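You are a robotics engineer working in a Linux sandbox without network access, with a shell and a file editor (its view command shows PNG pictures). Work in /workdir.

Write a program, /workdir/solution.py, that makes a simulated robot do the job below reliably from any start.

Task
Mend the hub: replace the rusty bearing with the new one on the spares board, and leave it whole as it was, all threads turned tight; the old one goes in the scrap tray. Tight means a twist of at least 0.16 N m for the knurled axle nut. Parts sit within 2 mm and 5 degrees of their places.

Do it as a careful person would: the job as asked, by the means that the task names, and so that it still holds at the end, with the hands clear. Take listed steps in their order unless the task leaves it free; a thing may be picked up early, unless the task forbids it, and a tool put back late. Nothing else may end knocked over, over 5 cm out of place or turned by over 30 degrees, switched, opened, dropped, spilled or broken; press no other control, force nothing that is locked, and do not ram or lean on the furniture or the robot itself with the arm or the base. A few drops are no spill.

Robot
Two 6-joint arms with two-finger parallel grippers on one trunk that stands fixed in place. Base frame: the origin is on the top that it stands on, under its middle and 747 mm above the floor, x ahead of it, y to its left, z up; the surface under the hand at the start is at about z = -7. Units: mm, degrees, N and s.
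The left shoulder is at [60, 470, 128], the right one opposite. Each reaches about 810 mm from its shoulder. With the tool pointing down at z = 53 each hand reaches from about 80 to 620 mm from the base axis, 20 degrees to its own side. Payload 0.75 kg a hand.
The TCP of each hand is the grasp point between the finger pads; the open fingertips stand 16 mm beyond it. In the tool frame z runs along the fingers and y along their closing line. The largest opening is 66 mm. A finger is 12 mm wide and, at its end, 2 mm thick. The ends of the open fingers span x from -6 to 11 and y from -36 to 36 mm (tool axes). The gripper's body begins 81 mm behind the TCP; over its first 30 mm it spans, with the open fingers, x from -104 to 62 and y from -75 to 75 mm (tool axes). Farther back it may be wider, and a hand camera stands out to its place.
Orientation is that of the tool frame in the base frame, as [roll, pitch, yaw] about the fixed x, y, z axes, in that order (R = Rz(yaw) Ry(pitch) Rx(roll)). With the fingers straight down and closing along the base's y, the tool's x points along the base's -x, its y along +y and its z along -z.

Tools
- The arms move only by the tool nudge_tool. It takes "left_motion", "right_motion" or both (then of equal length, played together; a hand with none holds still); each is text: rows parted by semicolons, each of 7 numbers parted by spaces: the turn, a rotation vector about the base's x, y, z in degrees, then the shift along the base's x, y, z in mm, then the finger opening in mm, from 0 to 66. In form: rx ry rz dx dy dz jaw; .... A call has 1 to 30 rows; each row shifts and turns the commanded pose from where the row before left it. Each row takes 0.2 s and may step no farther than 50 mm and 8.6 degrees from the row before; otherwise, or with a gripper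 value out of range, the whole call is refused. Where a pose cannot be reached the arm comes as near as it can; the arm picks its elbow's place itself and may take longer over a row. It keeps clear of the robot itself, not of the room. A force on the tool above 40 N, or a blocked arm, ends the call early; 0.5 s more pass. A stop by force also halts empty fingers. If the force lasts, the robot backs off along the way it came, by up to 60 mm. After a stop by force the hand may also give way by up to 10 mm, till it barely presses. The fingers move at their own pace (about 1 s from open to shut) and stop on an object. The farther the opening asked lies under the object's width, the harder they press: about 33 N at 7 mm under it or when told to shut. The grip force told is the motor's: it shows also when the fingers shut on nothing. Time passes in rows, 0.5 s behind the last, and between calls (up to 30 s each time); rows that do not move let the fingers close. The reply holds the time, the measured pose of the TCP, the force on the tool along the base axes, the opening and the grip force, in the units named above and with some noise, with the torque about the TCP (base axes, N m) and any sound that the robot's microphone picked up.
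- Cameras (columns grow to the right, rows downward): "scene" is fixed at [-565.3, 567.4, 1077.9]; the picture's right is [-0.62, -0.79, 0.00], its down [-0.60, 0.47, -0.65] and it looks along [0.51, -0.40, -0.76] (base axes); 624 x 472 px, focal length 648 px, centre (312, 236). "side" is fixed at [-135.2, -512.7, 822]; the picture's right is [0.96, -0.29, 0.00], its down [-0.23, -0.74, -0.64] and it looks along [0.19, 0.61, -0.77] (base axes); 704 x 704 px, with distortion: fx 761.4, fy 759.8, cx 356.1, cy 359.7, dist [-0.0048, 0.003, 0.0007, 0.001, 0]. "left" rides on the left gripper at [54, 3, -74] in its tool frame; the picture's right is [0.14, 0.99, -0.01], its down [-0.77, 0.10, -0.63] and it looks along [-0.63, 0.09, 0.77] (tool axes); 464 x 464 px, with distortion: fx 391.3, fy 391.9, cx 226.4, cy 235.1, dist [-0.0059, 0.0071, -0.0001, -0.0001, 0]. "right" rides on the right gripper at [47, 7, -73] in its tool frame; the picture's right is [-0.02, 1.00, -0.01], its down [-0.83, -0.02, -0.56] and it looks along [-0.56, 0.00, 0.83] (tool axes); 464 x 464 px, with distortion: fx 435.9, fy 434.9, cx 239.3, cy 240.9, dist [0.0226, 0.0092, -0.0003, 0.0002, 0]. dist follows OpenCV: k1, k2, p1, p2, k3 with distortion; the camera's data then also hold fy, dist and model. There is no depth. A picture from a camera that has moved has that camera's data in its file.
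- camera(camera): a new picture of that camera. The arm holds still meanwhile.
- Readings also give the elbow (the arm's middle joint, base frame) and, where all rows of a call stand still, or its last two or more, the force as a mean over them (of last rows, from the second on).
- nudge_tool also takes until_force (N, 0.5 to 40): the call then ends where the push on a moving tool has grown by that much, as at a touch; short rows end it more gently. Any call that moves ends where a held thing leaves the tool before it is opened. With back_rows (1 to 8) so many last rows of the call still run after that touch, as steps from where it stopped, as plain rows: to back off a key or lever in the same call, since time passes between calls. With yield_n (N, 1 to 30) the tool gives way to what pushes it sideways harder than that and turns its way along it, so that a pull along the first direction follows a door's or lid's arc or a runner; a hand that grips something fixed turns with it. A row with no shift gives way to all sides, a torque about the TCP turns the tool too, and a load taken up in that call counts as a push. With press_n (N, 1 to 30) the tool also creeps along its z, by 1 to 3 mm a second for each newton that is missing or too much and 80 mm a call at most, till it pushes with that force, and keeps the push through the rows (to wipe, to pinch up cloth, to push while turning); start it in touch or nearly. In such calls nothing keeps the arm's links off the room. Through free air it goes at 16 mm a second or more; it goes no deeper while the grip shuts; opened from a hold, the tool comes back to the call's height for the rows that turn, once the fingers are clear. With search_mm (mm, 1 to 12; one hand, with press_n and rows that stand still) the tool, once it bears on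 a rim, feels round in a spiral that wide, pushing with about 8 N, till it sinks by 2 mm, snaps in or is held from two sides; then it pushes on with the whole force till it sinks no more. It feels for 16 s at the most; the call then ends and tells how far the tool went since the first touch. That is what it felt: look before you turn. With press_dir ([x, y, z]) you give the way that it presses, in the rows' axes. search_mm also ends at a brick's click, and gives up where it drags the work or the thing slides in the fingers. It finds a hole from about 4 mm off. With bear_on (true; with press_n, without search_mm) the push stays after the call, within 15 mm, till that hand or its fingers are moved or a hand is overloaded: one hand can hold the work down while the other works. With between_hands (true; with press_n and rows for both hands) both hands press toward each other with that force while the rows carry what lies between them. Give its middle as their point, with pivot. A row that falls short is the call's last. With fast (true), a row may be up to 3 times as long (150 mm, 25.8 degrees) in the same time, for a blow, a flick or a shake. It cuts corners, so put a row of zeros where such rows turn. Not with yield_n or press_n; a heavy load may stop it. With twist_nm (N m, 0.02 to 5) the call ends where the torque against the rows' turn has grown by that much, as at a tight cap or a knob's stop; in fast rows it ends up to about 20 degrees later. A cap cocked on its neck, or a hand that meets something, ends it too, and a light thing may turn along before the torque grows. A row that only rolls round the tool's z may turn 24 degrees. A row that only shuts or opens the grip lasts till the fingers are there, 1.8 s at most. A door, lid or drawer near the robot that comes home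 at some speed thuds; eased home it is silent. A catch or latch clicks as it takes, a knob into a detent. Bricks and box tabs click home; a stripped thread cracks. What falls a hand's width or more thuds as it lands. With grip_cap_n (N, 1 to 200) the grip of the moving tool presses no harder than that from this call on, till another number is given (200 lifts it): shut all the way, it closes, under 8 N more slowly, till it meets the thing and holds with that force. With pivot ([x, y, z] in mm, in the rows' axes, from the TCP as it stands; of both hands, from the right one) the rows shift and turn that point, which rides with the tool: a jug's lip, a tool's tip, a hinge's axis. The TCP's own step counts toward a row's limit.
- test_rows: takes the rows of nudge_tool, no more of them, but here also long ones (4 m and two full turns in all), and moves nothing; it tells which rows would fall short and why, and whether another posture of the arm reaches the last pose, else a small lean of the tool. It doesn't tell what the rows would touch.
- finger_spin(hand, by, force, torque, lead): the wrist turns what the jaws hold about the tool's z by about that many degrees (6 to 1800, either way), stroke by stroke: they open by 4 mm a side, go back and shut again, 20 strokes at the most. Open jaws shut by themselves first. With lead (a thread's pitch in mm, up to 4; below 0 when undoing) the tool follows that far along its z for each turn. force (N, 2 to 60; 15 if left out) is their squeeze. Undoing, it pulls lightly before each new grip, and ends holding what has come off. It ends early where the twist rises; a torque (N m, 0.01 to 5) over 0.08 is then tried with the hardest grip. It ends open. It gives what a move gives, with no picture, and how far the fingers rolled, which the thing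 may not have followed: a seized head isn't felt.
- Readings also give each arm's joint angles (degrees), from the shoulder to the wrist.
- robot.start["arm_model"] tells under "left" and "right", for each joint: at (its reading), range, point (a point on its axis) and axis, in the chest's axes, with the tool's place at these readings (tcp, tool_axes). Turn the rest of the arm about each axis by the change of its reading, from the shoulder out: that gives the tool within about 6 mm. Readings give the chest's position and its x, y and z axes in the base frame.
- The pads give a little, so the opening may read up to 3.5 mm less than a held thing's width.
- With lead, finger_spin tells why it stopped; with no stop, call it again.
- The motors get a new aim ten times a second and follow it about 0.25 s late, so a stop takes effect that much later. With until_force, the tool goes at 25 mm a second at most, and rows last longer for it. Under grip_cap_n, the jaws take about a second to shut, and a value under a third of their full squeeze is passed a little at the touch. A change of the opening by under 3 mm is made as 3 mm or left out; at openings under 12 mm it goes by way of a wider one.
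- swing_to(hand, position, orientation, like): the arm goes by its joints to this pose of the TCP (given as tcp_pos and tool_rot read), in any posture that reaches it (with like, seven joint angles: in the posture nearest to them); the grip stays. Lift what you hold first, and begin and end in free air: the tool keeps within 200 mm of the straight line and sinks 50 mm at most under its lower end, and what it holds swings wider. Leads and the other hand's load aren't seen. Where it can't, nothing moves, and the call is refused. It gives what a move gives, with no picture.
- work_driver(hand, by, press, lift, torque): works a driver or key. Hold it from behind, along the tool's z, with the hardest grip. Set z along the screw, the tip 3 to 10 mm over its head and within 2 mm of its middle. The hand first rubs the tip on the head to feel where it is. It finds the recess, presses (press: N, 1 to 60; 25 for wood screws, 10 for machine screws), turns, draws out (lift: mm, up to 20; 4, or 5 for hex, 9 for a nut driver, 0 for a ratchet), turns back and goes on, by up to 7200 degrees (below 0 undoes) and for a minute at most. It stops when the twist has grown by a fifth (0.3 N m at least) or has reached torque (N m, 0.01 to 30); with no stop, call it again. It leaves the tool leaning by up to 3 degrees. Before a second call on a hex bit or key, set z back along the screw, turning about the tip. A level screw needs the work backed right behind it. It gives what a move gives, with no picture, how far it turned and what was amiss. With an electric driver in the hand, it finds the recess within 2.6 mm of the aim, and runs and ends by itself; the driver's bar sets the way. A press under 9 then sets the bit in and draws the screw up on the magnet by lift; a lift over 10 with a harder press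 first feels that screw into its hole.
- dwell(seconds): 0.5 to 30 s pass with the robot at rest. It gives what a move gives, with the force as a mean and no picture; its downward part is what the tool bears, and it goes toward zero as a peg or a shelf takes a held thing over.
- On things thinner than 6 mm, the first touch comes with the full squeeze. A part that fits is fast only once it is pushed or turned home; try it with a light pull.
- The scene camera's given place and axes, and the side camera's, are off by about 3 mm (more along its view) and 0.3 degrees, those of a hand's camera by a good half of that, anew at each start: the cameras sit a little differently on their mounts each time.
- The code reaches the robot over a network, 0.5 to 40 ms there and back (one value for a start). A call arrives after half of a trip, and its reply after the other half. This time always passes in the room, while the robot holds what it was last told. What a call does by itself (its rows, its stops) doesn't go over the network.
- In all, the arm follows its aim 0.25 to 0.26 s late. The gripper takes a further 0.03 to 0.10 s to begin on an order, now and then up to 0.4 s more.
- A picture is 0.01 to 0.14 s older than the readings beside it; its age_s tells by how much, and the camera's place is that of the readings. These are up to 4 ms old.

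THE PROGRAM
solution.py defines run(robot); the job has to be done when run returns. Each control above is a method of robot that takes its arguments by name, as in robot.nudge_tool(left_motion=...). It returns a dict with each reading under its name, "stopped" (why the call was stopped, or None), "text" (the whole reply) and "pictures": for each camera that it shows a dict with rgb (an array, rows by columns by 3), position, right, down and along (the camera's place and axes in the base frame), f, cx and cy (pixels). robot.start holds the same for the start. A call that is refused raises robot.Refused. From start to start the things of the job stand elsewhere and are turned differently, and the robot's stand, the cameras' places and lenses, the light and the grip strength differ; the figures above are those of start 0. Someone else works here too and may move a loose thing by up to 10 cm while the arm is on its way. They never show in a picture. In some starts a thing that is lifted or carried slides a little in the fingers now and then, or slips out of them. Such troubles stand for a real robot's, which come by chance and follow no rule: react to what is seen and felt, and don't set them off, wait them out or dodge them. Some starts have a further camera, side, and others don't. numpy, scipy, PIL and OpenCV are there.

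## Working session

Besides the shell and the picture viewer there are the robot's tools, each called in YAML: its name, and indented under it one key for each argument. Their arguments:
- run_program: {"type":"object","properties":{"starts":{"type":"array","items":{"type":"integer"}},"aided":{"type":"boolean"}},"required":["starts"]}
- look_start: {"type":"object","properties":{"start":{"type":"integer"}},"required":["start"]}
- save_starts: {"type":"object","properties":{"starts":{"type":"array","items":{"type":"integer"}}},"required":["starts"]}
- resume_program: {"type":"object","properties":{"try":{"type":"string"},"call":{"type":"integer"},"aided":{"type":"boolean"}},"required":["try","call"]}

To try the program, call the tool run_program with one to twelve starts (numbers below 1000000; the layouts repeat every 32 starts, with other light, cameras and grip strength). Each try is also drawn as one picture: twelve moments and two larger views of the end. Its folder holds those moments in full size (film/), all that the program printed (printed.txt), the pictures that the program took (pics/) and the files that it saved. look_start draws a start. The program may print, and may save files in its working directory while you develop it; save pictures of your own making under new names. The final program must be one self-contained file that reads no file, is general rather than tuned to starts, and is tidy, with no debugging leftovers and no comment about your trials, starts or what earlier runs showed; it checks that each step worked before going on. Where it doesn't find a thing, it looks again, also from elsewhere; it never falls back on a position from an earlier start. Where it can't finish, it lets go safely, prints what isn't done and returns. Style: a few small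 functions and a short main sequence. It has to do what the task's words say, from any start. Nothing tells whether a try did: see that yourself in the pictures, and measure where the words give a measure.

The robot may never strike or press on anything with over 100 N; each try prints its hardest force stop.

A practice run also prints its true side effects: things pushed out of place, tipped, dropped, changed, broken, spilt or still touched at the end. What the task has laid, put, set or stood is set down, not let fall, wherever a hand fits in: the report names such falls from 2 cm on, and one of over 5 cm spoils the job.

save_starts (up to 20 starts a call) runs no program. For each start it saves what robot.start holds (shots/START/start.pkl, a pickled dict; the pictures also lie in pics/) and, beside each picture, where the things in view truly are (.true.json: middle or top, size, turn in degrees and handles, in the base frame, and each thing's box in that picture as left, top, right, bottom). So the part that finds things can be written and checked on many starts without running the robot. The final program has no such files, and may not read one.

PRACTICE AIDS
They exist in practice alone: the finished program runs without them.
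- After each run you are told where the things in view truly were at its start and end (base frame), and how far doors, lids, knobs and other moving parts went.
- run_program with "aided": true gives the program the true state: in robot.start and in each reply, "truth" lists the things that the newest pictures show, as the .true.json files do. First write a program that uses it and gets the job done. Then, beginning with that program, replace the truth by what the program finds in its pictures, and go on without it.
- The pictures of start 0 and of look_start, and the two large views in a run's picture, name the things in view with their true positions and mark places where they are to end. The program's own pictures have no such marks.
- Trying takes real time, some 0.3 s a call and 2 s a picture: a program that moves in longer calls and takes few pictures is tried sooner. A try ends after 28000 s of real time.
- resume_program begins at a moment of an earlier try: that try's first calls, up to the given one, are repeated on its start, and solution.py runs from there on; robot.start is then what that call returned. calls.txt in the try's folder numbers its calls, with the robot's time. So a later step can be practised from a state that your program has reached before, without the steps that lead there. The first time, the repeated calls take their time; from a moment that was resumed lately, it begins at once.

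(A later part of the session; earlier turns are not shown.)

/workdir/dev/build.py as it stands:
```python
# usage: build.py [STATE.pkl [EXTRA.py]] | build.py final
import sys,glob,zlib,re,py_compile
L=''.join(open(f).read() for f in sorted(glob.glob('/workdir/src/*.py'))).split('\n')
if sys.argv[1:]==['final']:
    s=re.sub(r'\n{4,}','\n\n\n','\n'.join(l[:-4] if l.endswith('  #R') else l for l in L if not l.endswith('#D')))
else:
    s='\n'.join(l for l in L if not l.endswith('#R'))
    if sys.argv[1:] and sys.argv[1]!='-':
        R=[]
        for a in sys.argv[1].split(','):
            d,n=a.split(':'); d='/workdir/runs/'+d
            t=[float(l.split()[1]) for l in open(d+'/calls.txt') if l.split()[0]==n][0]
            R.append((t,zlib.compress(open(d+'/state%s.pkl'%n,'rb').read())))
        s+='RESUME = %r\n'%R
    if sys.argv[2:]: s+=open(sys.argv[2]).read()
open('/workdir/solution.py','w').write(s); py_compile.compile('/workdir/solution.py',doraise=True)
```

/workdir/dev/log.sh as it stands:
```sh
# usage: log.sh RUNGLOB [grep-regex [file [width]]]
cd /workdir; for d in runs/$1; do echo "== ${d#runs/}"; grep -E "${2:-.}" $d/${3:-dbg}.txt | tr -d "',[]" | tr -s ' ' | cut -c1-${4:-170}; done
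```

```bash
cd /workdir && bash dev/log.sh '059*' 'TROUB|!|Error|travel|after press|nut end' dbg 220; head -24 runs/059_start145/all.txt | cut -c1-200
```

```text
== 059_start145
525/681 after press -0.1028679945970623 26.5
738/943 ! right stopped in row 4 (right hand): the torque grew by the amount asked; the commanded pose is now the measured one 68.55 -146.97 138.08 -1.2 0.0 0.1
751/964 nut end 1.090540341528083
405/0 STEP mount new bearing [('axle st', 69, -148, 70, 0), ('bearing', 181, -376, 11, 29), ('rusty b', 200, 139, 8, 0)]
405/0    travel right [ 217.79 -396.64   73.06] [  25.  -18.  135.    0.   64. -129.] room 22 ends 22 27
408/540   see loose new bearing [ 178.46 -373.39    5.92] [ 20.5 -18.9] 0.92 scores [0.82 0.82 0.92] p0
408/540    travel right [ 213.7  -387.52   48.14] [  6.  17. 120.  18.  84. -16.] room 23 ends 22 39
412/554   see loose new bearing [ 180.65 -374.16    7.17] [ 16.7 -22.1] 0.94 scores [0.94 0.75 0.94] p1
420/566    creep 1 14.9/5 10.2/5 7.2/4 5.1/3 3.7/4 2.3/6 2.1/10 aim 0.9 [ 0.31 -0.38] trim [-0.3  0.1 -0.4 -0.  -0.1 -0.3]
422/568  grasp new bearing 29.0 33.0 f -0.5 [-2.83  0.09  8.31]
423/568   see hand new bearing [ 181.21 -375.14    8.69] [ 16.4 -21.9] 0.94 scores [0.94 0.86 0.76 0.75] slid [ 0.45 -0.43 -1.85  0.18 -0.33  0.06] free [ 0.46 -0.44 -1.92  0.3  -0.44  0.11] p2
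424/571    travel right [ 255.74 -103.86   56.89] [61. 42. 67.  0. 91.  0.] room 6 ends 5 23
427/577   see hand new bearing [ 255.   -104.77   47.38] [-0.1  0.3] 0.85 scores [0.85 0.77 0.67 0.69] slid [-0.08  0.02  0.25 -0.13  0.09 -0.05] free [-0.07  0.04  0.26 -0.26  0.14 -0.09] p3
435/586    creep 1 12.3/4 7.8/3 6.8/4 4.4/4 2.8/4 1.5/5 -0.0/4 aim 1.6 [0.09 0.02] trim [-0.2  0.1 -0.3  0.2 -0.  -0.2]
446/596    creep 1 19.5/4 17.2/4 15.7/4 15.1/4 14.7/4 13.6/4 13.2/6 13.0/7 13.0/7 12.8/7 12.7/10 aim 10.6 [0.35 0.4 ] trim [-0.1 -0.1  0.   0.3 -0.4 -0.1]
446/596  set new bearing [ 256.36 -103.59    0.74]
449/600    travel right [ 256.36 -103.59   57.9 ] [61. 28. 87.  0. 65.  1.] room 41 ends 42 6
452/602   see loose new bearing [ 256.   -104.2    -0.14] [ 0.1 -0. ] 0.95 scores [0.95 0.95 0.95] p4
459/613    creep 1 10.2/5 6.2/5 4.7/5 3.0/4 1.3/4 0.4/4 aim 1.7 [-0.51  0.12] trim [-0.1 -0.   0.   0.1 -0.2  0.1]
461/615  grasp new bearing 29.0 33.2 f 2.9 [ 0.07 -0.89  7.44]
462/615   see hand new bearing [ 255.44 -103.95    0.8 ] [ 0.1 -0.1] 0.87 scores [0.87 0.79 0.69 0.7 ] slid [ 0.01  0.58 -1.07 -0.1  -0.03 -0.  ] free [ 0.05  0.58 -1.13 -0.15  0.05  0.  ] p5
463/617    travel right [ 115.71 -148.07  198.95] [80.  5. 89.  0. 86. -8.] room 26 ends 26 11
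466/621   see hub hub shell [  68.41 -148.7    52.02] [-0.1  0.1] 0.69 p6
468/623   see hand new bearing [  70.06 -149.58  155.4 ] [-0.2  0.1] 0.8 scores [0.8  0.72 0.63 0.49] slid [ 0.1   0.01 -0.15  0.    0.19  0.  ] free [ 0.11  0.01 -0.15  0.03  0.22  0.  ] p7
473/628    creep 1 5.5/6 3.4/5 1.9/5 0.6/4 -1.5/4 aim -0.1 [-0.4   0.01] trim [-0.1 -0.   0.   0.1 -0.1  0. ]
485/639    creep 1 8.3/4 6.7/5 6.6/4 5.5/5 4.5/4 3.0/4 2.5/0 1.9/3 1.5/4 1.4/6 0.6/6 -0.4/4 aim -1.1 [0.08 0.43] trim [-0.2 -0.1  0.1 -0.1  0.1 -0.4]
485/639  enter new bearing 0 left -0.4 [-0.42 -0.08]
```

```bash
cd /workdir && python3 dev/build.py && cat dev/all25.sh | head -5; (timeout 560 bash dev/all25.sh | grep -E 'FAIL|Error' | head)
```

```text
cd /workdir; (OMP_NUM_THREADS=1 python3 dev/t25.py 'range(0,32,2)' $1 > tmp/o1.txt 2>&1 & OMP_NUM_THREADS=1 python3 dev/t25.py 'range(1,32,2)' $1 > tmp/o2.txt 2>&1; wait); sort -s -n tmp/o1.txt tmp/o2.txt | tr -d "'" | tr -s ' ' | sed -E 's/ [LR](axl|dus|hub|spa)\([^)]*\)//g' | cut -c1-230
```

run_program:
  starts: [192,193,194,195,196,197,198,199,200,201,202,203]
  aided: true

```text
start 192: the program ran to its end; ended at 1196 s after 980 calls; force stops 0; side effects: none; picture: runs/060_start192/film.png
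truly, at the start (base frame, mm): axle stand middle [124.0, -10.0, 66.0], turned -114.0 degrees; bearing middle [26.0, -232.0, 6.0], turned -92.0 degrees; hub shell middle [124.0, -10.0, 78.0], turned -114.0 degrees; bearing middle [124.0, -10.0, 110.0], turned -114.0 degrees; dust cap middle [124.0, -10.0, 122.0], turned -114.0 degrees; knurled axle nut middle [124.0, -10.0, 138.0], turned 176.0 degrees; scrap tray top [31.0, 247.0, -4.0], turned 138.0 degrees; hub leaflet middle [358.0, -44.0, 125.0], turned -74.0 degrees; orange t-shirt middle [358.0, 458.0, 25.0], its own corners (two of the hem, then the upper outer ends) [[348.0, 544.0, -6.0], [362.0, 466.0, -6.0], [257.0, 415.0, -6.0], [435.0, 511.0, -6.0]], the middle of its top edge [325.0, 370.0, -5.0], 21% lying open; scrap tray middle [31.0, 247.0, 3.0], turned -42.0 degrees; spares board middle [49.0, -253.0, -3.0], turned -74.0 degrees
truly, at the end (base frame, mm): axle stand middle [121.0, -12.0, 66.0], turned -111.0 degrees; bearing middle [121.0, -12.0, 45.0], turned -103.0 degrees; hub shell middle [121.0, -12.0, 78.0], turned -111.0 degrees; bearing middle [121.0, -12.0, 110.0], turned -111.0 degrees; dust cap middle [121.0, -12.0, 122.0], turned -112.0 degrees; knurled axle nut middle [121.0, -12.0, 135.0], turned -72.0 degrees; rusty bearing middle [16.0, 238.0, 1.0], turned -82.0 degrees; scrap tray top [27.0, 245.0, -4.0], turned 137.0 degrees; orange t-shirt middle [358.0, 458.0, 25.0], its own corners (two of the hem, then the upper outer ends) [[348.0, 544.0, -6.0], [362.0, 466.0, -6.0], [257.0, 415.0, -6.0], [435.0, 511.0, -6.0]], the middle of its top edge [325.0, 370.0, -5.0], 21% lying open; hub leaflet middle [358.0, -44.0, 125.0], turned -74.0 degrees
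The hub is mended, and the rusty bearing is in the scrap tray.

start 193: the program ran to its end; ended at 926 s after 741 calls; force stops 0; side effects: none; picture: runs/060_start193/film.png
truly, at the start (base frame, mm): axle stand middle [188.0, 82.0, 68.0], turned -145.0 degrees; hub shell middle [188.0, 82.0, 79.0], turned -145.0 degrees; bearing middle [67.0, -260.0, 9.0], turned 52.0 degrees; dust cap middle [188.0, 82.0, 122.0], turned -145.0 degrees; knurled axle nut middle [188.0, 82.0, 136.0], turned 67.0 degrees; rusty bearing middle [188.0, 82.0, 111.0], turned -145.0 degrees; scrap tray top [180.0, 250.0, 0.0], turned 84.0 degrees; scrap tray middle [180.0, 250.0, 7.0], turned -96.0 degrees; orange t-shirt middle [525.0, 384.0, 29.0], its own corners (two of the hem, then the upper outer ends) [[532.0, 470.0, -2.0], [531.0, 391.0, -2.0], [417.0, 363.0, -3.0], [611.0, 421.0, -3.0]], the middle of its top edge [475.0, 304.0, -2.0], 21% lying open; hub leaflet middle [397.0, -95.0, 129.0], turned -89.0 degrees
truly, at the end (base frame, mm): axle stand middle [188.0, 82.0, 68.0], turned -145.0 degrees; hub shell middle [188.0, 81.0, 79.0], turned -142.0 degrees; bearing middle [188.0, 82.0, 111.0], turned 81.0 degrees; dust cap middle [188.0, 82.0, 122.0], turned -143.0 degrees; knurled axle nut middle [188.0, 82.0, 135.0], turned -97.0 degrees; rusty bearing middle [178.0, 251.0, 5.0], turned -140.0 degrees; scrap tray top [180.0, 250.0, 0.0], turned 84.0 degrees; orange t-shirt middle [525.0, 384.0, 29.0], its own corners (two of the hem, then the upper outer ends) [[532.0, 470.0, -2.0], [531.0, 391.0, -2.0], [417.0, 363.0, -3.0], [611.0, 421.0, -3.0]], the middle of its top edge [475.0, 304.0, -2.0], 21% lying open; scrap tray middle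 [180.0, 250.0, 7.0], turned -96.0 degrees; hub leaflet middle [397.0, -95.0, 129.0], turned -89.0 degrees
The hub is mended, and the rusty bearing is in the scrap tray.

start 194: the program ran to its end; ended at 1170 s after 966 calls; force stops 0; side effects: none; picture: runs/060_start194/film.png
truly, at the start (base frame, mm): axle stand middle [181.0, -166.0, 67.0], turned -102.0 degrees; bearing middle [181.0, -310.0, 11.0], turned 158.0 degrees; hub shell middle [181.0, -166.0, 78.0], turned -102.0 degrees; bearing middle [181.0, -166.0, 109.0], turned -102.0 degrees; dust cap middle [181.0, -166.0, 120.0], turned -102.0 degrees; knurled axle nut middle [181.0, -166.0, 132.0], turned -102.0 degrees; scrap tray top [88.0, 135.0, 2.0], turned 100.0 degrees; orange t-shirt middle [295.0, 445.0, 30.0], its own corners (two of the hem, then the upper outer ends) [[259.0, 523.0, 0.0], [297.0, 454.0, 0.0], [212.0, 373.0, -1.0], [352.0, 519.0, -1.0]], the middle of its top edge [291.0, 351.0, 0.0], 21% lying open; spares board middle [217.0, -305.0, 2.0], turned -55.0 degrees; hub leaflet middle [435.0, 2.0, 131.0], turned -88.0 degrees
truly, at the end (base frame, mm): axle stand middle [178.0, -168.0, 67.0], turned -100.0 degrees; bearing middle [178.0, -168.0, 48.0], turned -169.0 degrees; hub shell middle [178.0, -168.0, 78.0], turned -101.0 degrees; bearing middle [178.0, -168.0, 109.0], turned -101.0 degrees; dust cap middle [178.0, -167.0, 120.0], turned -110.0 degrees; knurled axle nut middle [178.0, -168.0, 132.0], turned 49.0 degrees; rusty bearing middle [101.0, 128.0, 7.0], turned -40.0 degrees; scrap tray top [86.0, 135.0, 2.0], turned 100.0 degrees; orange t-shirt middle [295.0, 445.0, 30.0], its own corners (two of the hem, then the upper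 outer ends) [[259.0, 523.0, 0.0], [297.0, 454.0, 0.0], [212.0, 373.0, -1.0], [352.0, 519.0, -1.0]], the middle of its top edge [291.0, 351.0, 0.0], 21% lying open; spares board middle [217.0, -305.0, 2.0], turned -55.0 degrees
The hub is mended, and the rusty bearing is in the scrap tray.

start 195: the program ran to its end; ended at 1128 s after 917 calls; force stops 0; side effects: none; picture: runs/060_start195/film.png
truly, at the start (base frame, mm): axle stand middle [148.0, -17.0, 72.0], turned -107.0 degrees; bearing middle [126.0, -285.0, -1.0], turned -73.0 degrees; hub shell middle [148.0, -17.0, 84.0], turned -107.0 degrees; bearing middle [148.0, -17.0, 119.0], turned -107.0 degrees; dust cap middle [148.0, -17.0, 131.0], turned -107.0 degrees; knurled axle nut middle [148.0, -17.0, 147.0], turned -99.0 degrees; scrap tray top [90.0, 241.0, -2.0], turned 91.0 degrees; hub leaflet middle [381.0, -22.0, 126.0], turned -91.0 degrees; orange t-shirt middle [441.0, 346.0, 26.0], its own corners (two of the hem, then the upper outer ends) [[446.0, 432.0, -5.0], [447.0, 353.0, -5.0], [334.0, 322.0, -5.0], [526.0, 384.0, -5.0]], the middle of its top edge [393.0, 265.0, -4.0], 21% lying open; scrap tray middle [90.0, 241.0, 4.0], turned -89.0 degrees
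truly, at the end (base frame, mm): axle stand middle [148.0, -17.0, 72.0], turned -107.0 degrees; bearing middle [148.0, -17.0, 49.0], turned -67.0 degrees; hub shell middle [148.0, -17.0, 84.0], turned -113.0 degrees; bearing middle [148.0, -17.0, 119.0], turned -113.0 degrees; dust cap middle [148.0, -17.0, 131.0], turned -105.0 degrees; knurled axle nut middle [148.0, -17.0, 145.0], turned 119.0 degrees; rusty bearing middle [82.0, 232.0, 3.0], turned -98.0 degrees; scrap tray top [90.0, 241.0, -2.0], turned 91.0 degrees; orange t-shirt middle [441.0, 346.0, 26.0], its own corners (two of the hem, then the upper outer ends) [[446.0, 432.0, -5.0], [447.0, 353.0, -5.0], [334.0, 322.0, -5.0], [526.0, 384.0, -5.0]], the middle of its top edge [393.0, 265.0, -4.0], 21% lying open; scrap tray middle [90.0, 241.0, 4.0], turned -89.0 degrees
The hub is mended, and the rusty bearing is in the scrap tray.

start 196: the program ran to its end; ended at 1200 s after 998 calls; force stops 0; side effects: none; picture: runs/060_start196/film.png
truly, at the start (base frame, mm): axle stand middle [128.0, -162.0, 73.0], turned -11.0 degrees; bearing middle [147.0, -337.0, 7.0], turned 35.0 degrees; hub shell middle [128.0, -162.0, 86.0], turned -11.0 degrees; bearing middle [128.0, -162.0, 122.0], turned -11.0 degrees; dust cap middle [128.0, -162.0, 134.0], turned -11.0 degrees; knurled axle nut middle [128.0, -162.0, 152.0], turned 68.0 degrees; scrap tray top [114.0, 152.0, -3.0], turned 50.0 degrees; orange t-shirt middle [398.0, 435.0, 26.0], its own corners (two of the hem, then the upper outer ends) [[379.0, 519.0, -5.0], [401.0, 443.0, -5.0], [301.0, 382.0, -6.0], [469.0, 495.0, -6.0]], the middle of its top edge [374.0, 344.0, -5.0], 21% lying open; spares board middle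 [157.0, -305.0, -2.0], turned -72.0 degrees; hub leaflet middle [419.0, -3.0, 126.0], turned -77.0 degrees
truly, at the end (base frame, mm): axle stand middle [128.0, -162.0, 73.0], turned -11.0 degrees; bearing middle [128.0, -162.0, 51.0], turned 59.0 degrees; hub shell middle [128.0, -162.0, 86.0], turned -12.0 degrees; bearing middle [128.0, -162.0, 122.0], turned -12.0 degrees; dust cap middle [128.0, -162.0, 134.0], turned -11.0 degrees; knurled axle nut middle [128.0, -162.0, 148.0], turned 95.0 degrees; rusty bearing middle [118.0, 130.0, 3.0], turned -47.0 degrees; scrap tray top [113.0, 150.0, -3.0], turned 51.0 degrees; orange t-shirt middle [398.0, 435.0, 26.0], its own corners (two of the hem, then the upper outer ends) [[379.0, 519.0, -5.0], [401.0, 443.0, -5.0], [301.0, 382.0, -6.0], [469.0, 495.0, -6.0]], the middle of its top edge [374.0, 344.0, -5.0], 21% lying open; spares board middle [157.0, -305.0, -2.0], turned -72.0 degrees
The hub is mended, and the rusty bearing is in the scrap tray.

start 197: the program ran to its end; ended at 2096 s after 1151 calls; force stops 0; side effects: none; picture: runs/060_start197/film.png
truly, at the start (base frame, mm): axle stand middle [147.0, 40.0, 75.0], turned -103.0 degrees; bearing middle [12.0, -276.0, 3.0], turned -176.0 degrees; hub shell middle [147.0, 40.0, 87.0], turned -103.0 degrees; bearing middle [147.0, 40.0, 121.0], turned -103.0 degrees; dust cap middle [147.0, 40.0, 132.0], turned -103.0 degrees; knurled axle nut middle [147.0, 40.0, 147.0], turned -178.0 degrees; scrap tray top [88.0, 210.0, 2.0], turned 89.0 degrees; orange t-shirt middle [448.0, 411.0, 30.0], its own corners (two of the hem, then the upper outer ends) [[451.0, 498.0, 0.0], [453.0, 418.0, 0.0], [341.0, 385.0,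 -1.0], [532.0, 452.0, -1.0]], the middle of its top edge [402.0, 329.0, 0.0], 21% lying open; hub leaflet middle [389.0, 37.0, 131.0], turned -88.0 degrees; scrap tray middle [88.0, 210.0, 9.0], turned -91.0 degrees; spares board middle [65.0, -305.0, 2.0], turned -42.0 degrees
truly, at the end (base frame, mm): axle stand middle [151.0, 42.0, 75.0], turned -99.0 degrees; hub shell middle [152.0, 43.0, 87.0], turned -96.0 degrees; bearing middle [162.0, 45.0, 132.0], turned -76.0 degrees; dust cap middle [149.0, 42.0, 152.0], turned -98.0 degrees; knurled axle nut middle [222.0, 153.0, 5.0], turned 178.0 degrees; rusty bearing middle [107.0, 218.0, 7.0], turned -143.0 degrees; scrap tray top [87.0, 211.0, 2.0], turned 89.0 degrees; orange t-shirt middle [448.0, 411.0, 30.0], its own corners (two of the hem, then the upper outer ends) [[451.0, 498.0, 0.0], [453.0, 418.0, 0.0], [341.0, 385.0, -1.0], [532.0, 452.0, -1.0]], the middle of its top edge [402.0, 329.0, 0.0], 21% lying open; spares board middle [65.0, -305.0, 2.0], turned -42.0 degrees
Stopped because the dust cap is no longer where it was. Not done: mount dust cap, mount axle nut.

start 198: the program ran to its end; ended at 919 s after 724 calls; force stops 0; side effects: none; picture: runs/060_start198/film.png
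truly, at the start (base frame, mm): axle stand middle [178.0, -79.0, 79.0], turned -111.0 degrees; hub shell middle [178.0, -79.0, 92.0], turned -111.0 degrees; bearing middle [199.0, -321.0, 13.0], turned 72.0 degrees; dust cap middle [178.0, -79.0, 140.0], turned -111.0 degrees; knurled axle nut middle [178.0, -79.0, 157.0], turned 128.0 degrees; rusty bearing middle [178.0, -79.0, 127.0], turned -111.0 degrees; scrap tray top [118.0, 199.0, 3.0], turned 58.0 degrees; orange t-shirt middle [438.0, 413.0, 32.0], its own corners (two of the hem, then the upper outer ends) [[417.0, 497.0, 1.0], [441.0, 421.0, 1.0], [342.0, 359.0, 1.0], [508.0, 475.0, 1.0]], the middle of its top edge [415.0, 322.0, 2.0], 21% lying open; spares board middle [185.0, -297.0, 3.0], turned -113.0 degrees
truly, at the end (base frame, mm): axle stand middle [178.0, -79.0, 79.0], turned -111.0 degrees; bearing middle [178.0, -78.0, 57.0], turned -104.0 degrees; hub shell middle [178.0, -78.0, 92.0], turned -100.0 degrees; bearing middle [178.0, -79.0, 128.0], turned 126.0 degrees; dust cap middle [178.0, -79.0, 140.0], turned -108.0 degrees; knurled axle nut middle [178.0, -79.0, 154.0], turned -72.0 degrees; rusty bearing middle [135.0, 186.0, 9.0], turned 138.0 degrees; scrap tray top [118.0, 199.0, 3.0], turned 58.0 degrees; orange t-shirt middle [438.0, 413.0, 32.0], its own corners (two of the hem, then the upper outer ends) [[417.0, 497.0, 1.0], [441.0, 421.0, 1.0], [342.0, 359.0, 1.0], [508.0, 475.0, 1.0]], the middle of its top edge [415.0, 322.0, 2.0], 21% lying open; spares board middle [185.0, -297.0, 3.0], turned -113.0 degrees; scrap tray middle [118.0, 199.0, 10.0], turned -122.0 degrees
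The hub is mended, and the rusty bearing is in the scrap tray.

start 199: the program ran to its end; ended at 1270 s after 1022 calls; force stops 0; side effects: none; picture: runs/060_start199/film.png
truly, at the start (base frame, mm): axle stand middle [118.0, 0.0, 67.0], turned -81.0 degrees; bearing middle [81.0, -286.0, -1.0], turned -135.0 degrees; hub shell middle [118.0, 0.0, 78.0], turned -81.0 degrees; bearing middle [118.0, 0.0, 111.0], turned -81.0 degrees; dust cap middle [118.0, 0.0, 122.0], turned -81.0 degrees; knurled axle nut middle [118.0, 0.0, 136.0], turned 151.0 degrees; rusty bearing middle [118.0, 0.0, 46.0], turned -81.0 degrees; scrap tray top [34.0, 216.0, -2.0], turned 80.0 degrees; hub leaflet middle [349.0, 53.0, 126.0], turned -101.0 degrees; spares board middle [159.0, -197.0, -2.0], turned -51.0 degrees; orange t-shirt middle [289.0, 510.0, 26.0], its own corners (two of the hem, then the upper outer ends) [[263.0, 593.0, -5.0], [292.0, 519.0, -5.0], [197.0, 450.0, -5.0], [355.0, 576.0, -5.0]], the middle of its top edge [273.0, 418.0, -4.0], 21% lying open; scrap tray middle [34.0, 216.0, 4.0], turned -100.0 degrees
truly, at the end (base frame, mm): axle stand middle [118.0, 1.0, 67.0], turned -81.0 degrees; bearing middle [118.0, 1.0, 46.0], turned -13.0 degrees; hub shell middle [118.0, 1.0, 78.0], turned -81.0 degrees; bearing middle [118.0, 1.0, 111.0], turned -81.0 degrees; dust cap middle [118.0, 1.0, 122.0], turned -78.0 degrees; knurled axle nut middle [118.0, 1.0, 135.0], turned 7.0 degrees; rusty bearing middle [29.0, 224.0, 3.0], turned -56.0 degrees; scrap tray top [35.0, 217.0, -2.0], turned 80.0 degrees; orange t-shirt middle [289.0, 510.0, 26.0], its own corners (two of the hem, then the upper outer ends) [[263.0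, 593.0, -5.0], [292.0, 519.0, -5.0], [197.0, 450.0, -5.0], [355.0, 576.0, -5.0]], the middle of its top edge [273.0, 418.0, -4.0], 21% lying open; spares board middle [159.0, -197.0, -2.0], turned -51.0 degrees; hub leaflet middle [349.0, 53.0, 126.0], turned -101.0 degrees
The hub is mended, and the rusty bearing is in the scrap tray.

start 200: the program ran to its end; ended at 1237 s after 1022 calls; force stops 0; side effects: none; picture: runs/060_start200/film.png
truly, at the start (base frame, mm): axle stand middle [159.0, 177.0, 76.0], turned 146.0 degrees; bearing middle [9.0, 315.0, 12.0], turned 94.0 degrees; hub shell middle [159.0, 177.0, 89.0], turned 146.0 degrees; bearing middle [159.0, 177.0, 124.0], turned 146.0 degrees; dust cap middle [159.0, 177.0, 136.0], turned 146.0 degrees; knurled axle nut middle [159.0, 177.0, 152.0], turned -22.0 degrees; scrap tray top [73.0, -161.0, 2.0], turned -107.0 degrees; spares board middle [34.0, 309.0, 3.0], turned 80.0 degrees
truly, at the end (base frame, mm): axle stand middle [159.0, 177.0, 76.0], turned 146.0 degrees; hub shell middle [158.0, 177.0, 89.0], turned 147.0 degrees; bearing middle [158.0, 177.0, 124.0], turned 147.0 degrees; dust cap middle [158.0, 177.0, 136.0], turned 151.0 degrees; knurled axle nut middle [159.0, 177.0, 149.0], turned 6.0 degrees; rusty bearing middle [50.0, -158.0, 8.0], turned 172.0 degrees; scrap tray top [69.0, -161.0, 2.0], turned -107.0 degrees
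The hub is mended, and the rusty bearing is in the scrap tray.

start 201: the program ran to its end; ended at 1333 s after 1081 calls; force stops 0; side effects: none; picture: runs/060_start201/film.png
truly, at the start (base frame, mm): axle stand middle [167.0, 61.0, 75.0], turned -94.0 degrees; bearing middle [40.0, -294.0, 1.0], turned 20.0 degrees; hub shell middle [167.0, 61.0, 87.0], turned -94.0 degrees; bearing middle [167.0, 61.0, 122.0], turned -94.0 degrees; dust cap middle [167.0, 61.0, 134.0], turned -94.0 degrees; knurled axle nut middle [167.0, 61.0, 150.0], turned 16.0 degrees; scrap tray top [90.0, 253.0, 0.0], turned 66.0 degrees; orange t-shirt middle [376.0, 450.0, 28.0], its own corners (two of the hem, then the upper outer ends) [[365.0, 536.0, -2.0], [381.0, 458.0, -2.0], [276.0, 406.0, -3.0], [452.0, 504.0, -3.0]], the middle of its top edge [345.0, 361.0, -2.0], 21% lying open; spares board middle [115.0, -250.0, 0.0], turned -59.0 degrees; scrap tray middle [90.0, 253.0, 7.0], turned -114.0 degrees
truly, at the end (base frame, mm): axle stand middle [167.0, 61.0, 75.0], turned -95.0 degrees; hub shell middle [167.0, 61.0, 87.0], turned -92.0 degrees; bearing middle [167.0, 61.0, 122.0], turned -92.0 degrees; dust cap middle [167.0, 61.0, 134.0], turned -112.0 degrees; knurled axle nut middle [167.0, 61.0, 148.0], turned 37.0 degrees; rusty bearing middle [78.0, 256.0, 5.0], turned -14.0 degrees; scrap tray top [90.0, 255.0, 0.0], turned 66.0 degrees; orange t-shirt middle [376.0, 450.0, 28.0], its own corners (two of the hem, then the upper outer ends) [[365.0, 536.0, -2.0], [381.0, 458.0, -2.0], [276.0, 406.0, -3.0], [452.0, 504.0, -3.0]], the middle of its top edge [345.0, 361.0, -2.0], 21% lying open; spares board middle [115.0, -250.0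, 0.0], turned -59.0 degrees; scrap tray middle [90.0, 255.0, 7.0], turned -114.0 degrees; hub leaflet middle [378.0, -42.0, 129.0], turned -91.0 degrees
The hub is mended, and the rusty bearing is in the scrap tray.

start 202: the program ran to its end; ended at 956 s after 745 calls; force stops 0; side effects: none; picture: runs/060_start202/film.png
truly, at the start (base frame, mm): axle stand middle [208.0, -99.0, 71.0], turned -67.0 degrees; hub shell middle [208.0, -99.0, 83.0], turned -67.0 degrees; bearing middle [174.0, -292.0, 6.0], turned 74.0 degrees; dust cap middle [208.0, -99.0, 130.0], turned -67.0 degrees; knurled axle nut middle [208.0, -99.0, 147.0], turned -162.0 degrees; rusty bearing middle [208.0, -99.0, 118.0], turned -67.0 degrees; scrap tray top [59.0, 264.0, -3.0], turned 67.0 degrees; orange t-shirt middle [283.0, 512.0, 25.0], its own corners (two of the hem, then the upper outer ends) [[252.0, 593.0, -6.0], [285.0, 521.0, -6.0], [196.0, 446.0, -6.0], [344.0, 583.0, -6.0]], the middle of its top edge [274.0, 419.0, -5.0], 21% lying open; spares board middle [149.0, -263.0, -3.0], turned -82.0 degrees
truly, at the end (base frame, mm): axle stand middle [207.0, -100.0, 71.0], turned -67.0 degrees; hub shell middle [207.0, -99.0, 83.0], turned -54.0 degrees; bearing middle [207.0, -100.0, 118.0], turned 86.0 degrees; dust cap middle [207.0, -100.0, 130.0], turned -70.0 degrees; knurled axle nut middle [207.0, -100.0, 144.0], turned -66.0 degrees; rusty bearing middle [64.0, 252.0, 2.0], turned -76.0 degrees; scrap tray top [59.0, 264.0, -3.0], turned 67.0 degrees; orange t-shirt middle [283.0, 512.0, 25.0], its own corners (two of the hem, then the upper outer ends) [[252.0, 593.0, -6.0], [285.0, 521.0, -6.0], [196.0, 446.0, -6.0], [344.0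, 583.0, -6.0]], the middle of its top edge [274.0, 419.0, -5.0], 21% lying open; spares board middle [149.0, -263.0, -3.0], turned -82.0 degrees; hub leaflet middle [389.0, 93.0, 125.0], turned -74.0 degrees
The hub is mended, and the rusty bearing is in the scrap tray.

start 203: the program ran to its end; ended at 1225 s after 989 calls; force stops 0; side effects: none; picture: runs/060_start203/film.png
truly, at the start (base frame, mm): axle stand middle [178.0, -152.0, 64.0], turned -94.0 degrees; bearing middle [204.0, -359.0, 0.0], turned -133.0 degrees; hub shell middle [178.0, -152.0, 75.0], turned -94.0 degrees; bearing middle [178.0, -152.0, 106.0], turned -94.0 degrees; dust cap middle [178.0, -152.0, 116.0], turned -94.0 degrees; knurled axle nut middle [178.0, -152.0, 128.0], turned -94.0 degrees; scrap tray top [190.0, 161.0, -1.0], turned 53.0 degrees; orange t-shirt middle [433.0, 417.0, 28.0], its own corners (two of the hem, then the upper outer ends) [[416.0, 501.0, -3.0], [437.0, 425.0, -3.0], [336.0, 365.0, -3.0], [505.0, 476.0, -3.0]], the middle of its top edge [408.0, 326.0, -2.0], 21% lying open; spares board middle [146.0, -327.0, 0.0], turned -34.0 degrees; hub leaflet middle [448.0, -78.0, 128.0], turned -77.0 degrees
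truly, at the end (base frame, mm): axle stand middle [179.0, -153.0, 64.0], turned -95.0 degrees; bearing middle [179.0, -153.0, 45.0], turned 123.0 degrees; hub shell middle [179.0, -153.0, 75.0], turned -96.0 degrees; bearing middle [179.0, -153.0, 106.0], turned -96.0 degrees; dust cap middle [179.0, -153.0, 116.0], turned -98.0 degrees; knurled axle nut middle [179.0, -153.0, 128.0], turned -40.0 degrees; rusty bearing middle [189.0, 163.0, 4.0], turned -130.0 degrees; scrap tray top [188.0, 161.0, -1.0], turned 53.0 degrees; orange t-shirt middle [433.0, 417.0, 28.0], its own corners (two of the hem, then the upper outer ends) [[416.0, 501.0, -3.0], [437.0, 425.0, -3.0], [336.0, 365.0, -3.0], [505.0, 476.0, -3.0]], the middle of its top edge [408.0, 326.0, -2.0], 21% lying open; spares board middle [146.0, -327.0, 0.0], turned -34.0 degrees; scrap tray middle [188.0, 161.0, 6.0], turned -127.0 degrees; hub leaflet middle [448.0, -78.0, 128.0], turned -77.0 degrees
The hub is mended, and the rusty bearing is in the scrap tray.
```

```bash
cd /workdir && bash dev/log.sh '060*' 'TROUB|!|Error|travel|nut end' dbg 200 | grep -v 'torque grew'
```

```text
== 060_start192
969/1184 nut end 0.576261218609659
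== 060_start193
730/915 nut end 0.5705558251855791
== 060_start194
955/1160 nut end 0.04477451280391165
== 060_start195
906/1117 nut end 0.3821321985618056
== 060_start196
987/1189 nut end 0.25232178502540137
== 060_start197
846/1038 TROUBLE the dust cap sticks on the axle | mount:1622 slide_on:1392
944/1397 TROUBLE the dust cap is not to be seen | mount:1622 slide_on:1381 over_axle:1349 fetch:1228 find:918
987/1515 TROUBLE the fingers missed the dust cap | mount:1622 slide_on:1381 over_axle:1349 fetch:1229 pick_up:1126 grasp:1066
1031/1675 TROUBLE the dust cap is no longer where it was | mount:1622 slide_on:1381 over_axle:1349 fetch:1229 pick_up:1120
1127/2044 TROUBLE the dust cap is not to be seen | mount:1622 slide_on:1381 over_axle:1349 fetch:1228 find:918
1140/2083 TROUBLE the dust cap is no longer where it was | mount:1622 slide_on:1381 over_axle:1349 fetch:1229 pick_up:1120
== 060_start198
713/908 nut end 0.8015042777904
== 060_start199
1011/1258 nut end 1.251246386690525
== 060_start200
767/917 TROUBLE the dust cap is no longer where it was | mount:1622 slide_on:1381 over_axle:1349 fetch:1229 pick_up:1120
1011/1227 nut end -0.08025464982614494
== 060_start201
310/393 ! left stopped in row 2 (left hand): the held thing left the tool; the commanded pose is now the measured one -51.27 165.34 77.34 -0.9 -1.2 0.9
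310/393 TROUBLE the left arm was stopped on its way | remove:1616 park:1241 put_aside:1172 set_down:1140 creep:545 move:534 play:491
430/531 travel left 142.41 154.84 167.37 -72. -14. 118. -5. 48. -1. room -5 ends -5 7
1070/1322 nut end -0.3324653144759395
== 060_start202
734/946 nut end 0.6928052062444863
== 060_start203
978/1214 nut end 1.1693025139770867
```

```bash
cd /workdir && sed -n '/STEP mount hub shell/,/TROUBLE the dust cap is not/p' runs/060_start197/all.txt | grep -v travel | cut -c1-250 | head -62
```

```text
684/844 STEP mount hub shell [('axle st', 151, 42, 75, 0), ('hub she', 229, 285, 31, 0)]
687/848   see loose hub shell [228.07 284.61  -2.24] [ 0.3 -0.1] 0.66 scores [0.66 0.66 0.66] p67
690/869   see loose hub shell [228.19 283.82  -2.53] [ 0.4 -0.2] 0.53 scores [0.53 0.53 0.53] p68
699/879    creep 1 14.4/6 9.9/6 6.2/5 3.8/5 1.6/3 0.4/4 0.4/5 -1.3/4 aim -0.3 [ 0.45 -0.38] trim [-0.1  0.2 -0.2  0.  -0.1 -0.1]
701/882  grasp hub shell 39.4 32.6 f 7.0 [ 1.34 -0.12 63.48]
702/882   see hand hub shell [228.25 283.52  -3.56] [ 0.6 -0. ] 0.93 scores [0.93 0.85 0.56 0.62] slid [-0.26 -0.15  0.73  0.21  0.14 -0.  ] free [-0.27 -0.14  0.73  0.21  0.14 -0.  ] p69
706/888   see hub axle [155.84  39.15   0.07] [ 0.2 -0.1] 0.64 p70
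708/891   see hand hub shell [156.4   40.23 160.45] [ 0.1 -0.6] 0.88 scores [0.88 0.8  0.51 0.48] slid [-0.01  0.12  0.12 -0.08  0.02  0.  ] free [-0.01  0.13  0.13 -0.09  0.02  0.  ] p71
721/906    creep 1 56.8/4 48.6/5 40.4/4 33.2/4 23.1/3 18.2/3 11.5/4 7.1/4 4.7/4 3.5/3 2.8/4 1.0/4 -0.8/2 aim 2.4 [0.65 0.04] trim [ 0.2 -0.   0.   0.2 -0.3  0.1]
731/916    creep 1 10.2/4 8.5/4 6.2/4 5.8/3 5.2/2 4.5/3 3.6/6 1.7/8 1.5/9 1.0/11 aim 3.4 [ 0.45 -0.62] trim [-0.  -0.1  0.2  0.1 -0.5  0.2]
731/916  enter hub shell 0 left 1.0 [-0.68  0.3 ]
741/926    creep 1 26.8/4 21.2/4 15.4/4 9.8/5 7.5/4 4.1/5 3.9/7 3.9/7 3.9/10 3.9/14 aim 1.4 [-0.33 -0.45] trim [ 0.2  0.1 -0.2  0.1 -0.1  0.4]
741/926  slid hub shell left 3.9 high 1.9
747/933   see hub hub shell [153.56  40.04  54.44] [0.3 0.1] 0.35 p72
757/944    creep 1 17.3/6 12.7/5 7.3/6 5.5/6 3.9/7 3.6/8 2.8/8 2.2/7 0.2/7 aim -0.5 [4.06 0.63] trim [-1.7  0.  -0.  -0.3 -0.1 -0.7]
775/961    creep 1 16.1/8 14.1/8 13.7/7 13.4/8 12.4/6 11.0/5 10.7/7 8.0/9 7.3/8 6.2/8 5.2/8 4.8/7 4.8/6 4.2/7 3.2/8 1.7/4 1.6/8 1.4/14 aim -2.5 [3.74 0.51] trim [-1.7  0.1 -0.2 -1.2  0.3 -0.8]
776/961  before press -6.668497802540614
777/962   press -4 -1.5 -6.68
778/964   press -8 3.4 -6.77
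779/965   press -12 10.1 -6.87
780/966   press -16 18.2 -7.37
781/967   press -20 17.2 -7.37
782/968   press -24 25.1 -7.37
782/968  after press -7.368238396583109 25.1
787/973   see hub hub shell [154.34  40.    54.01] [0.3 0.3] 0.5 p73
787/973   see axle hub shell [154.73  40.38  54.58] [0.1 0.1] 0.46 lift 0.34 p73
787/973  mounted hub shell 0.33569327598848986 [('axle st', 151, 42, 75, 0), ('hub she', 152, 43, 87, 1)]
787/973 STEP mount dust cap [('axle st', 151, 42, 75, 0), ('dust ca', -72, 161, 5, 0)]
790/979   see loose dust cap [-71.58 155.99  -1.6 ] [-0.  -0.1] 0.82 scores [0.82 0.82 0.82] p74
793/982   see loose dust cap [-72.09 155.41  -2.18] [0.1 0.1] 0.78 scores [0.78 0.78 0.78] p75
801/991    creep 1 11.6/6 7.2/5 5.2/6 2.2/5 0.5/4 0.5/5 0.1/5 aim 0.5 [ 0.37 -0.85] trim [-0.1  0.2 -0.3  0.1 -0.2 -0.1]
803/993  grasp dust cap 20.4 33.1 f 0.4 [ 0.5  -0.78  9.11]
804/993   see hand dust cap [-71.96 155.34  -2.69] [0.4 0.3] 0.75 scores [0.75 0.67 0.58 0.56] slid [ 0.04  0.35  0.77  0.17 -0.17 -0.  ] free [-0.05  0.36  0.96  0.19 -0.25  0.  ] p76
808/1001   see hub hub shell [155.7   39.44  54.24] [0.2 0. ] 0.51 p77
810/1003   see hand dust cap [155.71  39.14 162.58] [-0.  -0.3] 0.72 scores [0.72 0.63 0.53 0.55] slid [ 0.04  0.39  0.08 -0.04  0.2   0.  ] free [-0.18  0.17  0.61 -0.11  0.22  0.  ] p78
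812/1006    creep 1 1.1/3 0.2/3 aim 3.6 [-0.62  0.13] trim [ 0.1 -0.1  0.1 -0.1 -0.1  0.1]
825/1018    creep 1 9.4/3 9.5/-2 9.5/1 8.3/5 6.9/4 6.6/4 4.9/5 4.3/-0 4.1/3 3.4/5 2.9/7 2.9/7 3.0/11 aim 1.6 [0.85 0.13] trim [ 0.1 -0.1  0.2 -0.2 -0.3 -0.1]
825/1018  enter dust cap 0 left 3.0 [-0.05  0.86]
840/1032    creep 1 13.2/3 10.6/4 9.1/4 9.1/1 9.3/-0 8.4/4 7.7/0 7.5/-0 5.9/7 3.6/4 1.9/-1 1.7/2 1.6/4 -0.3/10 aim -0.0 [-1.08 -0.9 ] trim [ 0.5  0.1 -0.1 -0.1 -0.   0.4]
840/1032  enter dust cap 1 left -0.3 [-0.58 -1.5 ]
841/1033    creep 1 21.6/16 aim 16.1 [-0.7  -0.77] trim [ 0.6 -0.   0.  -0.  -0.1  0.4]
841/1033  slid dust cap left 21.6 high 19.6
843/1035    creep 1 21.6/17 aim 15.6 [-0.47 -0.76] trim [-0.  -0.2  0.3 -0.  -0.5  0.1]
843/1035  slid dust cap left 21.6 high 19.6
845/1037    creep 1 21.6/14 aim 15.6 [-0.36 -0.46] trim [-0.1 -0.5  0.7  0.1 -1.   0. ]
845/1037  slid dust cap left 21.6 high 19.5
846/1038 TROUBLE the dust cap sticks on the axle | mount:1622 slide_on:1392
856/1047   see hub hub shell [154.22  39.87  54.26] [1.1 0.2] 0.4 p79
856/1047   see axle dust cap [156.03  40.15 137.46] [ 0. -0.] 0.42 lift 12.89 p79
856/1047 STEP mount dust cap [('axle st', 151, 42, 75, 0), ('dust ca', 149, 42, 152, 19)]
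859/1050   see loose dust cap [158.46  40.22   8.88] [-0.  0.] 0.2 scores [0.2 0.2 0.2] p80
862/1062   see loose dust cap [220.29 151.61   4.89] [-0. -0.] 0.34 scores [0.34 0.34 0.34] p81
865/1073   see loose dust cap [250.73 -73.85  -3.65] [-0. -0.] 0.24 scores [0.24 0.24 0.24] p82
868/1085   see loose dust cap [106.   215.46  -0.45] [0. 0.] 0.4 scores [0.4 0.4 0.4] p83
871/1098   see loose dust cap [ 359.49 -132.13  -14.81] [0. 0.] 0.59 scores [0. 0. 0.] p84
874/1104   see loose dust cap [221.1  158.45  13.66] [0. 0.] 0.47 scores [0.47 0.47 0.47] p85
877/1120   see loose dust cap [124.88  76.75  20.23] [-0.  0.] 0.12 scores [0.12 0.12 0.12] p86
883/1143   see loose dust cap [176.34 -34.24  15.24] [ 0. -0.] 0.22 scores [0.22 0.22 0.22] p87
888/1163   see loose dust cap [ 42.39 174.89   8.51] [-0. -0.] 0.4 scores [0.4 0.4 0.4] p88
893/1181   see loose dust cap [336.12 -76.14  -8.51] [-0. -0.] 0.59 scores [0. 0. 0.] p89
896/1188   see loose dust cap [ -5.35 -58.89  34.25] [-9.7 56.1] 0.27 scores [0.   0.   0.19] p90
901/1207   see loose dust cap [104.26 215.31  15.94] [-0.  0.] 0.45 scores [0.45 0.45 0.45] p91
```

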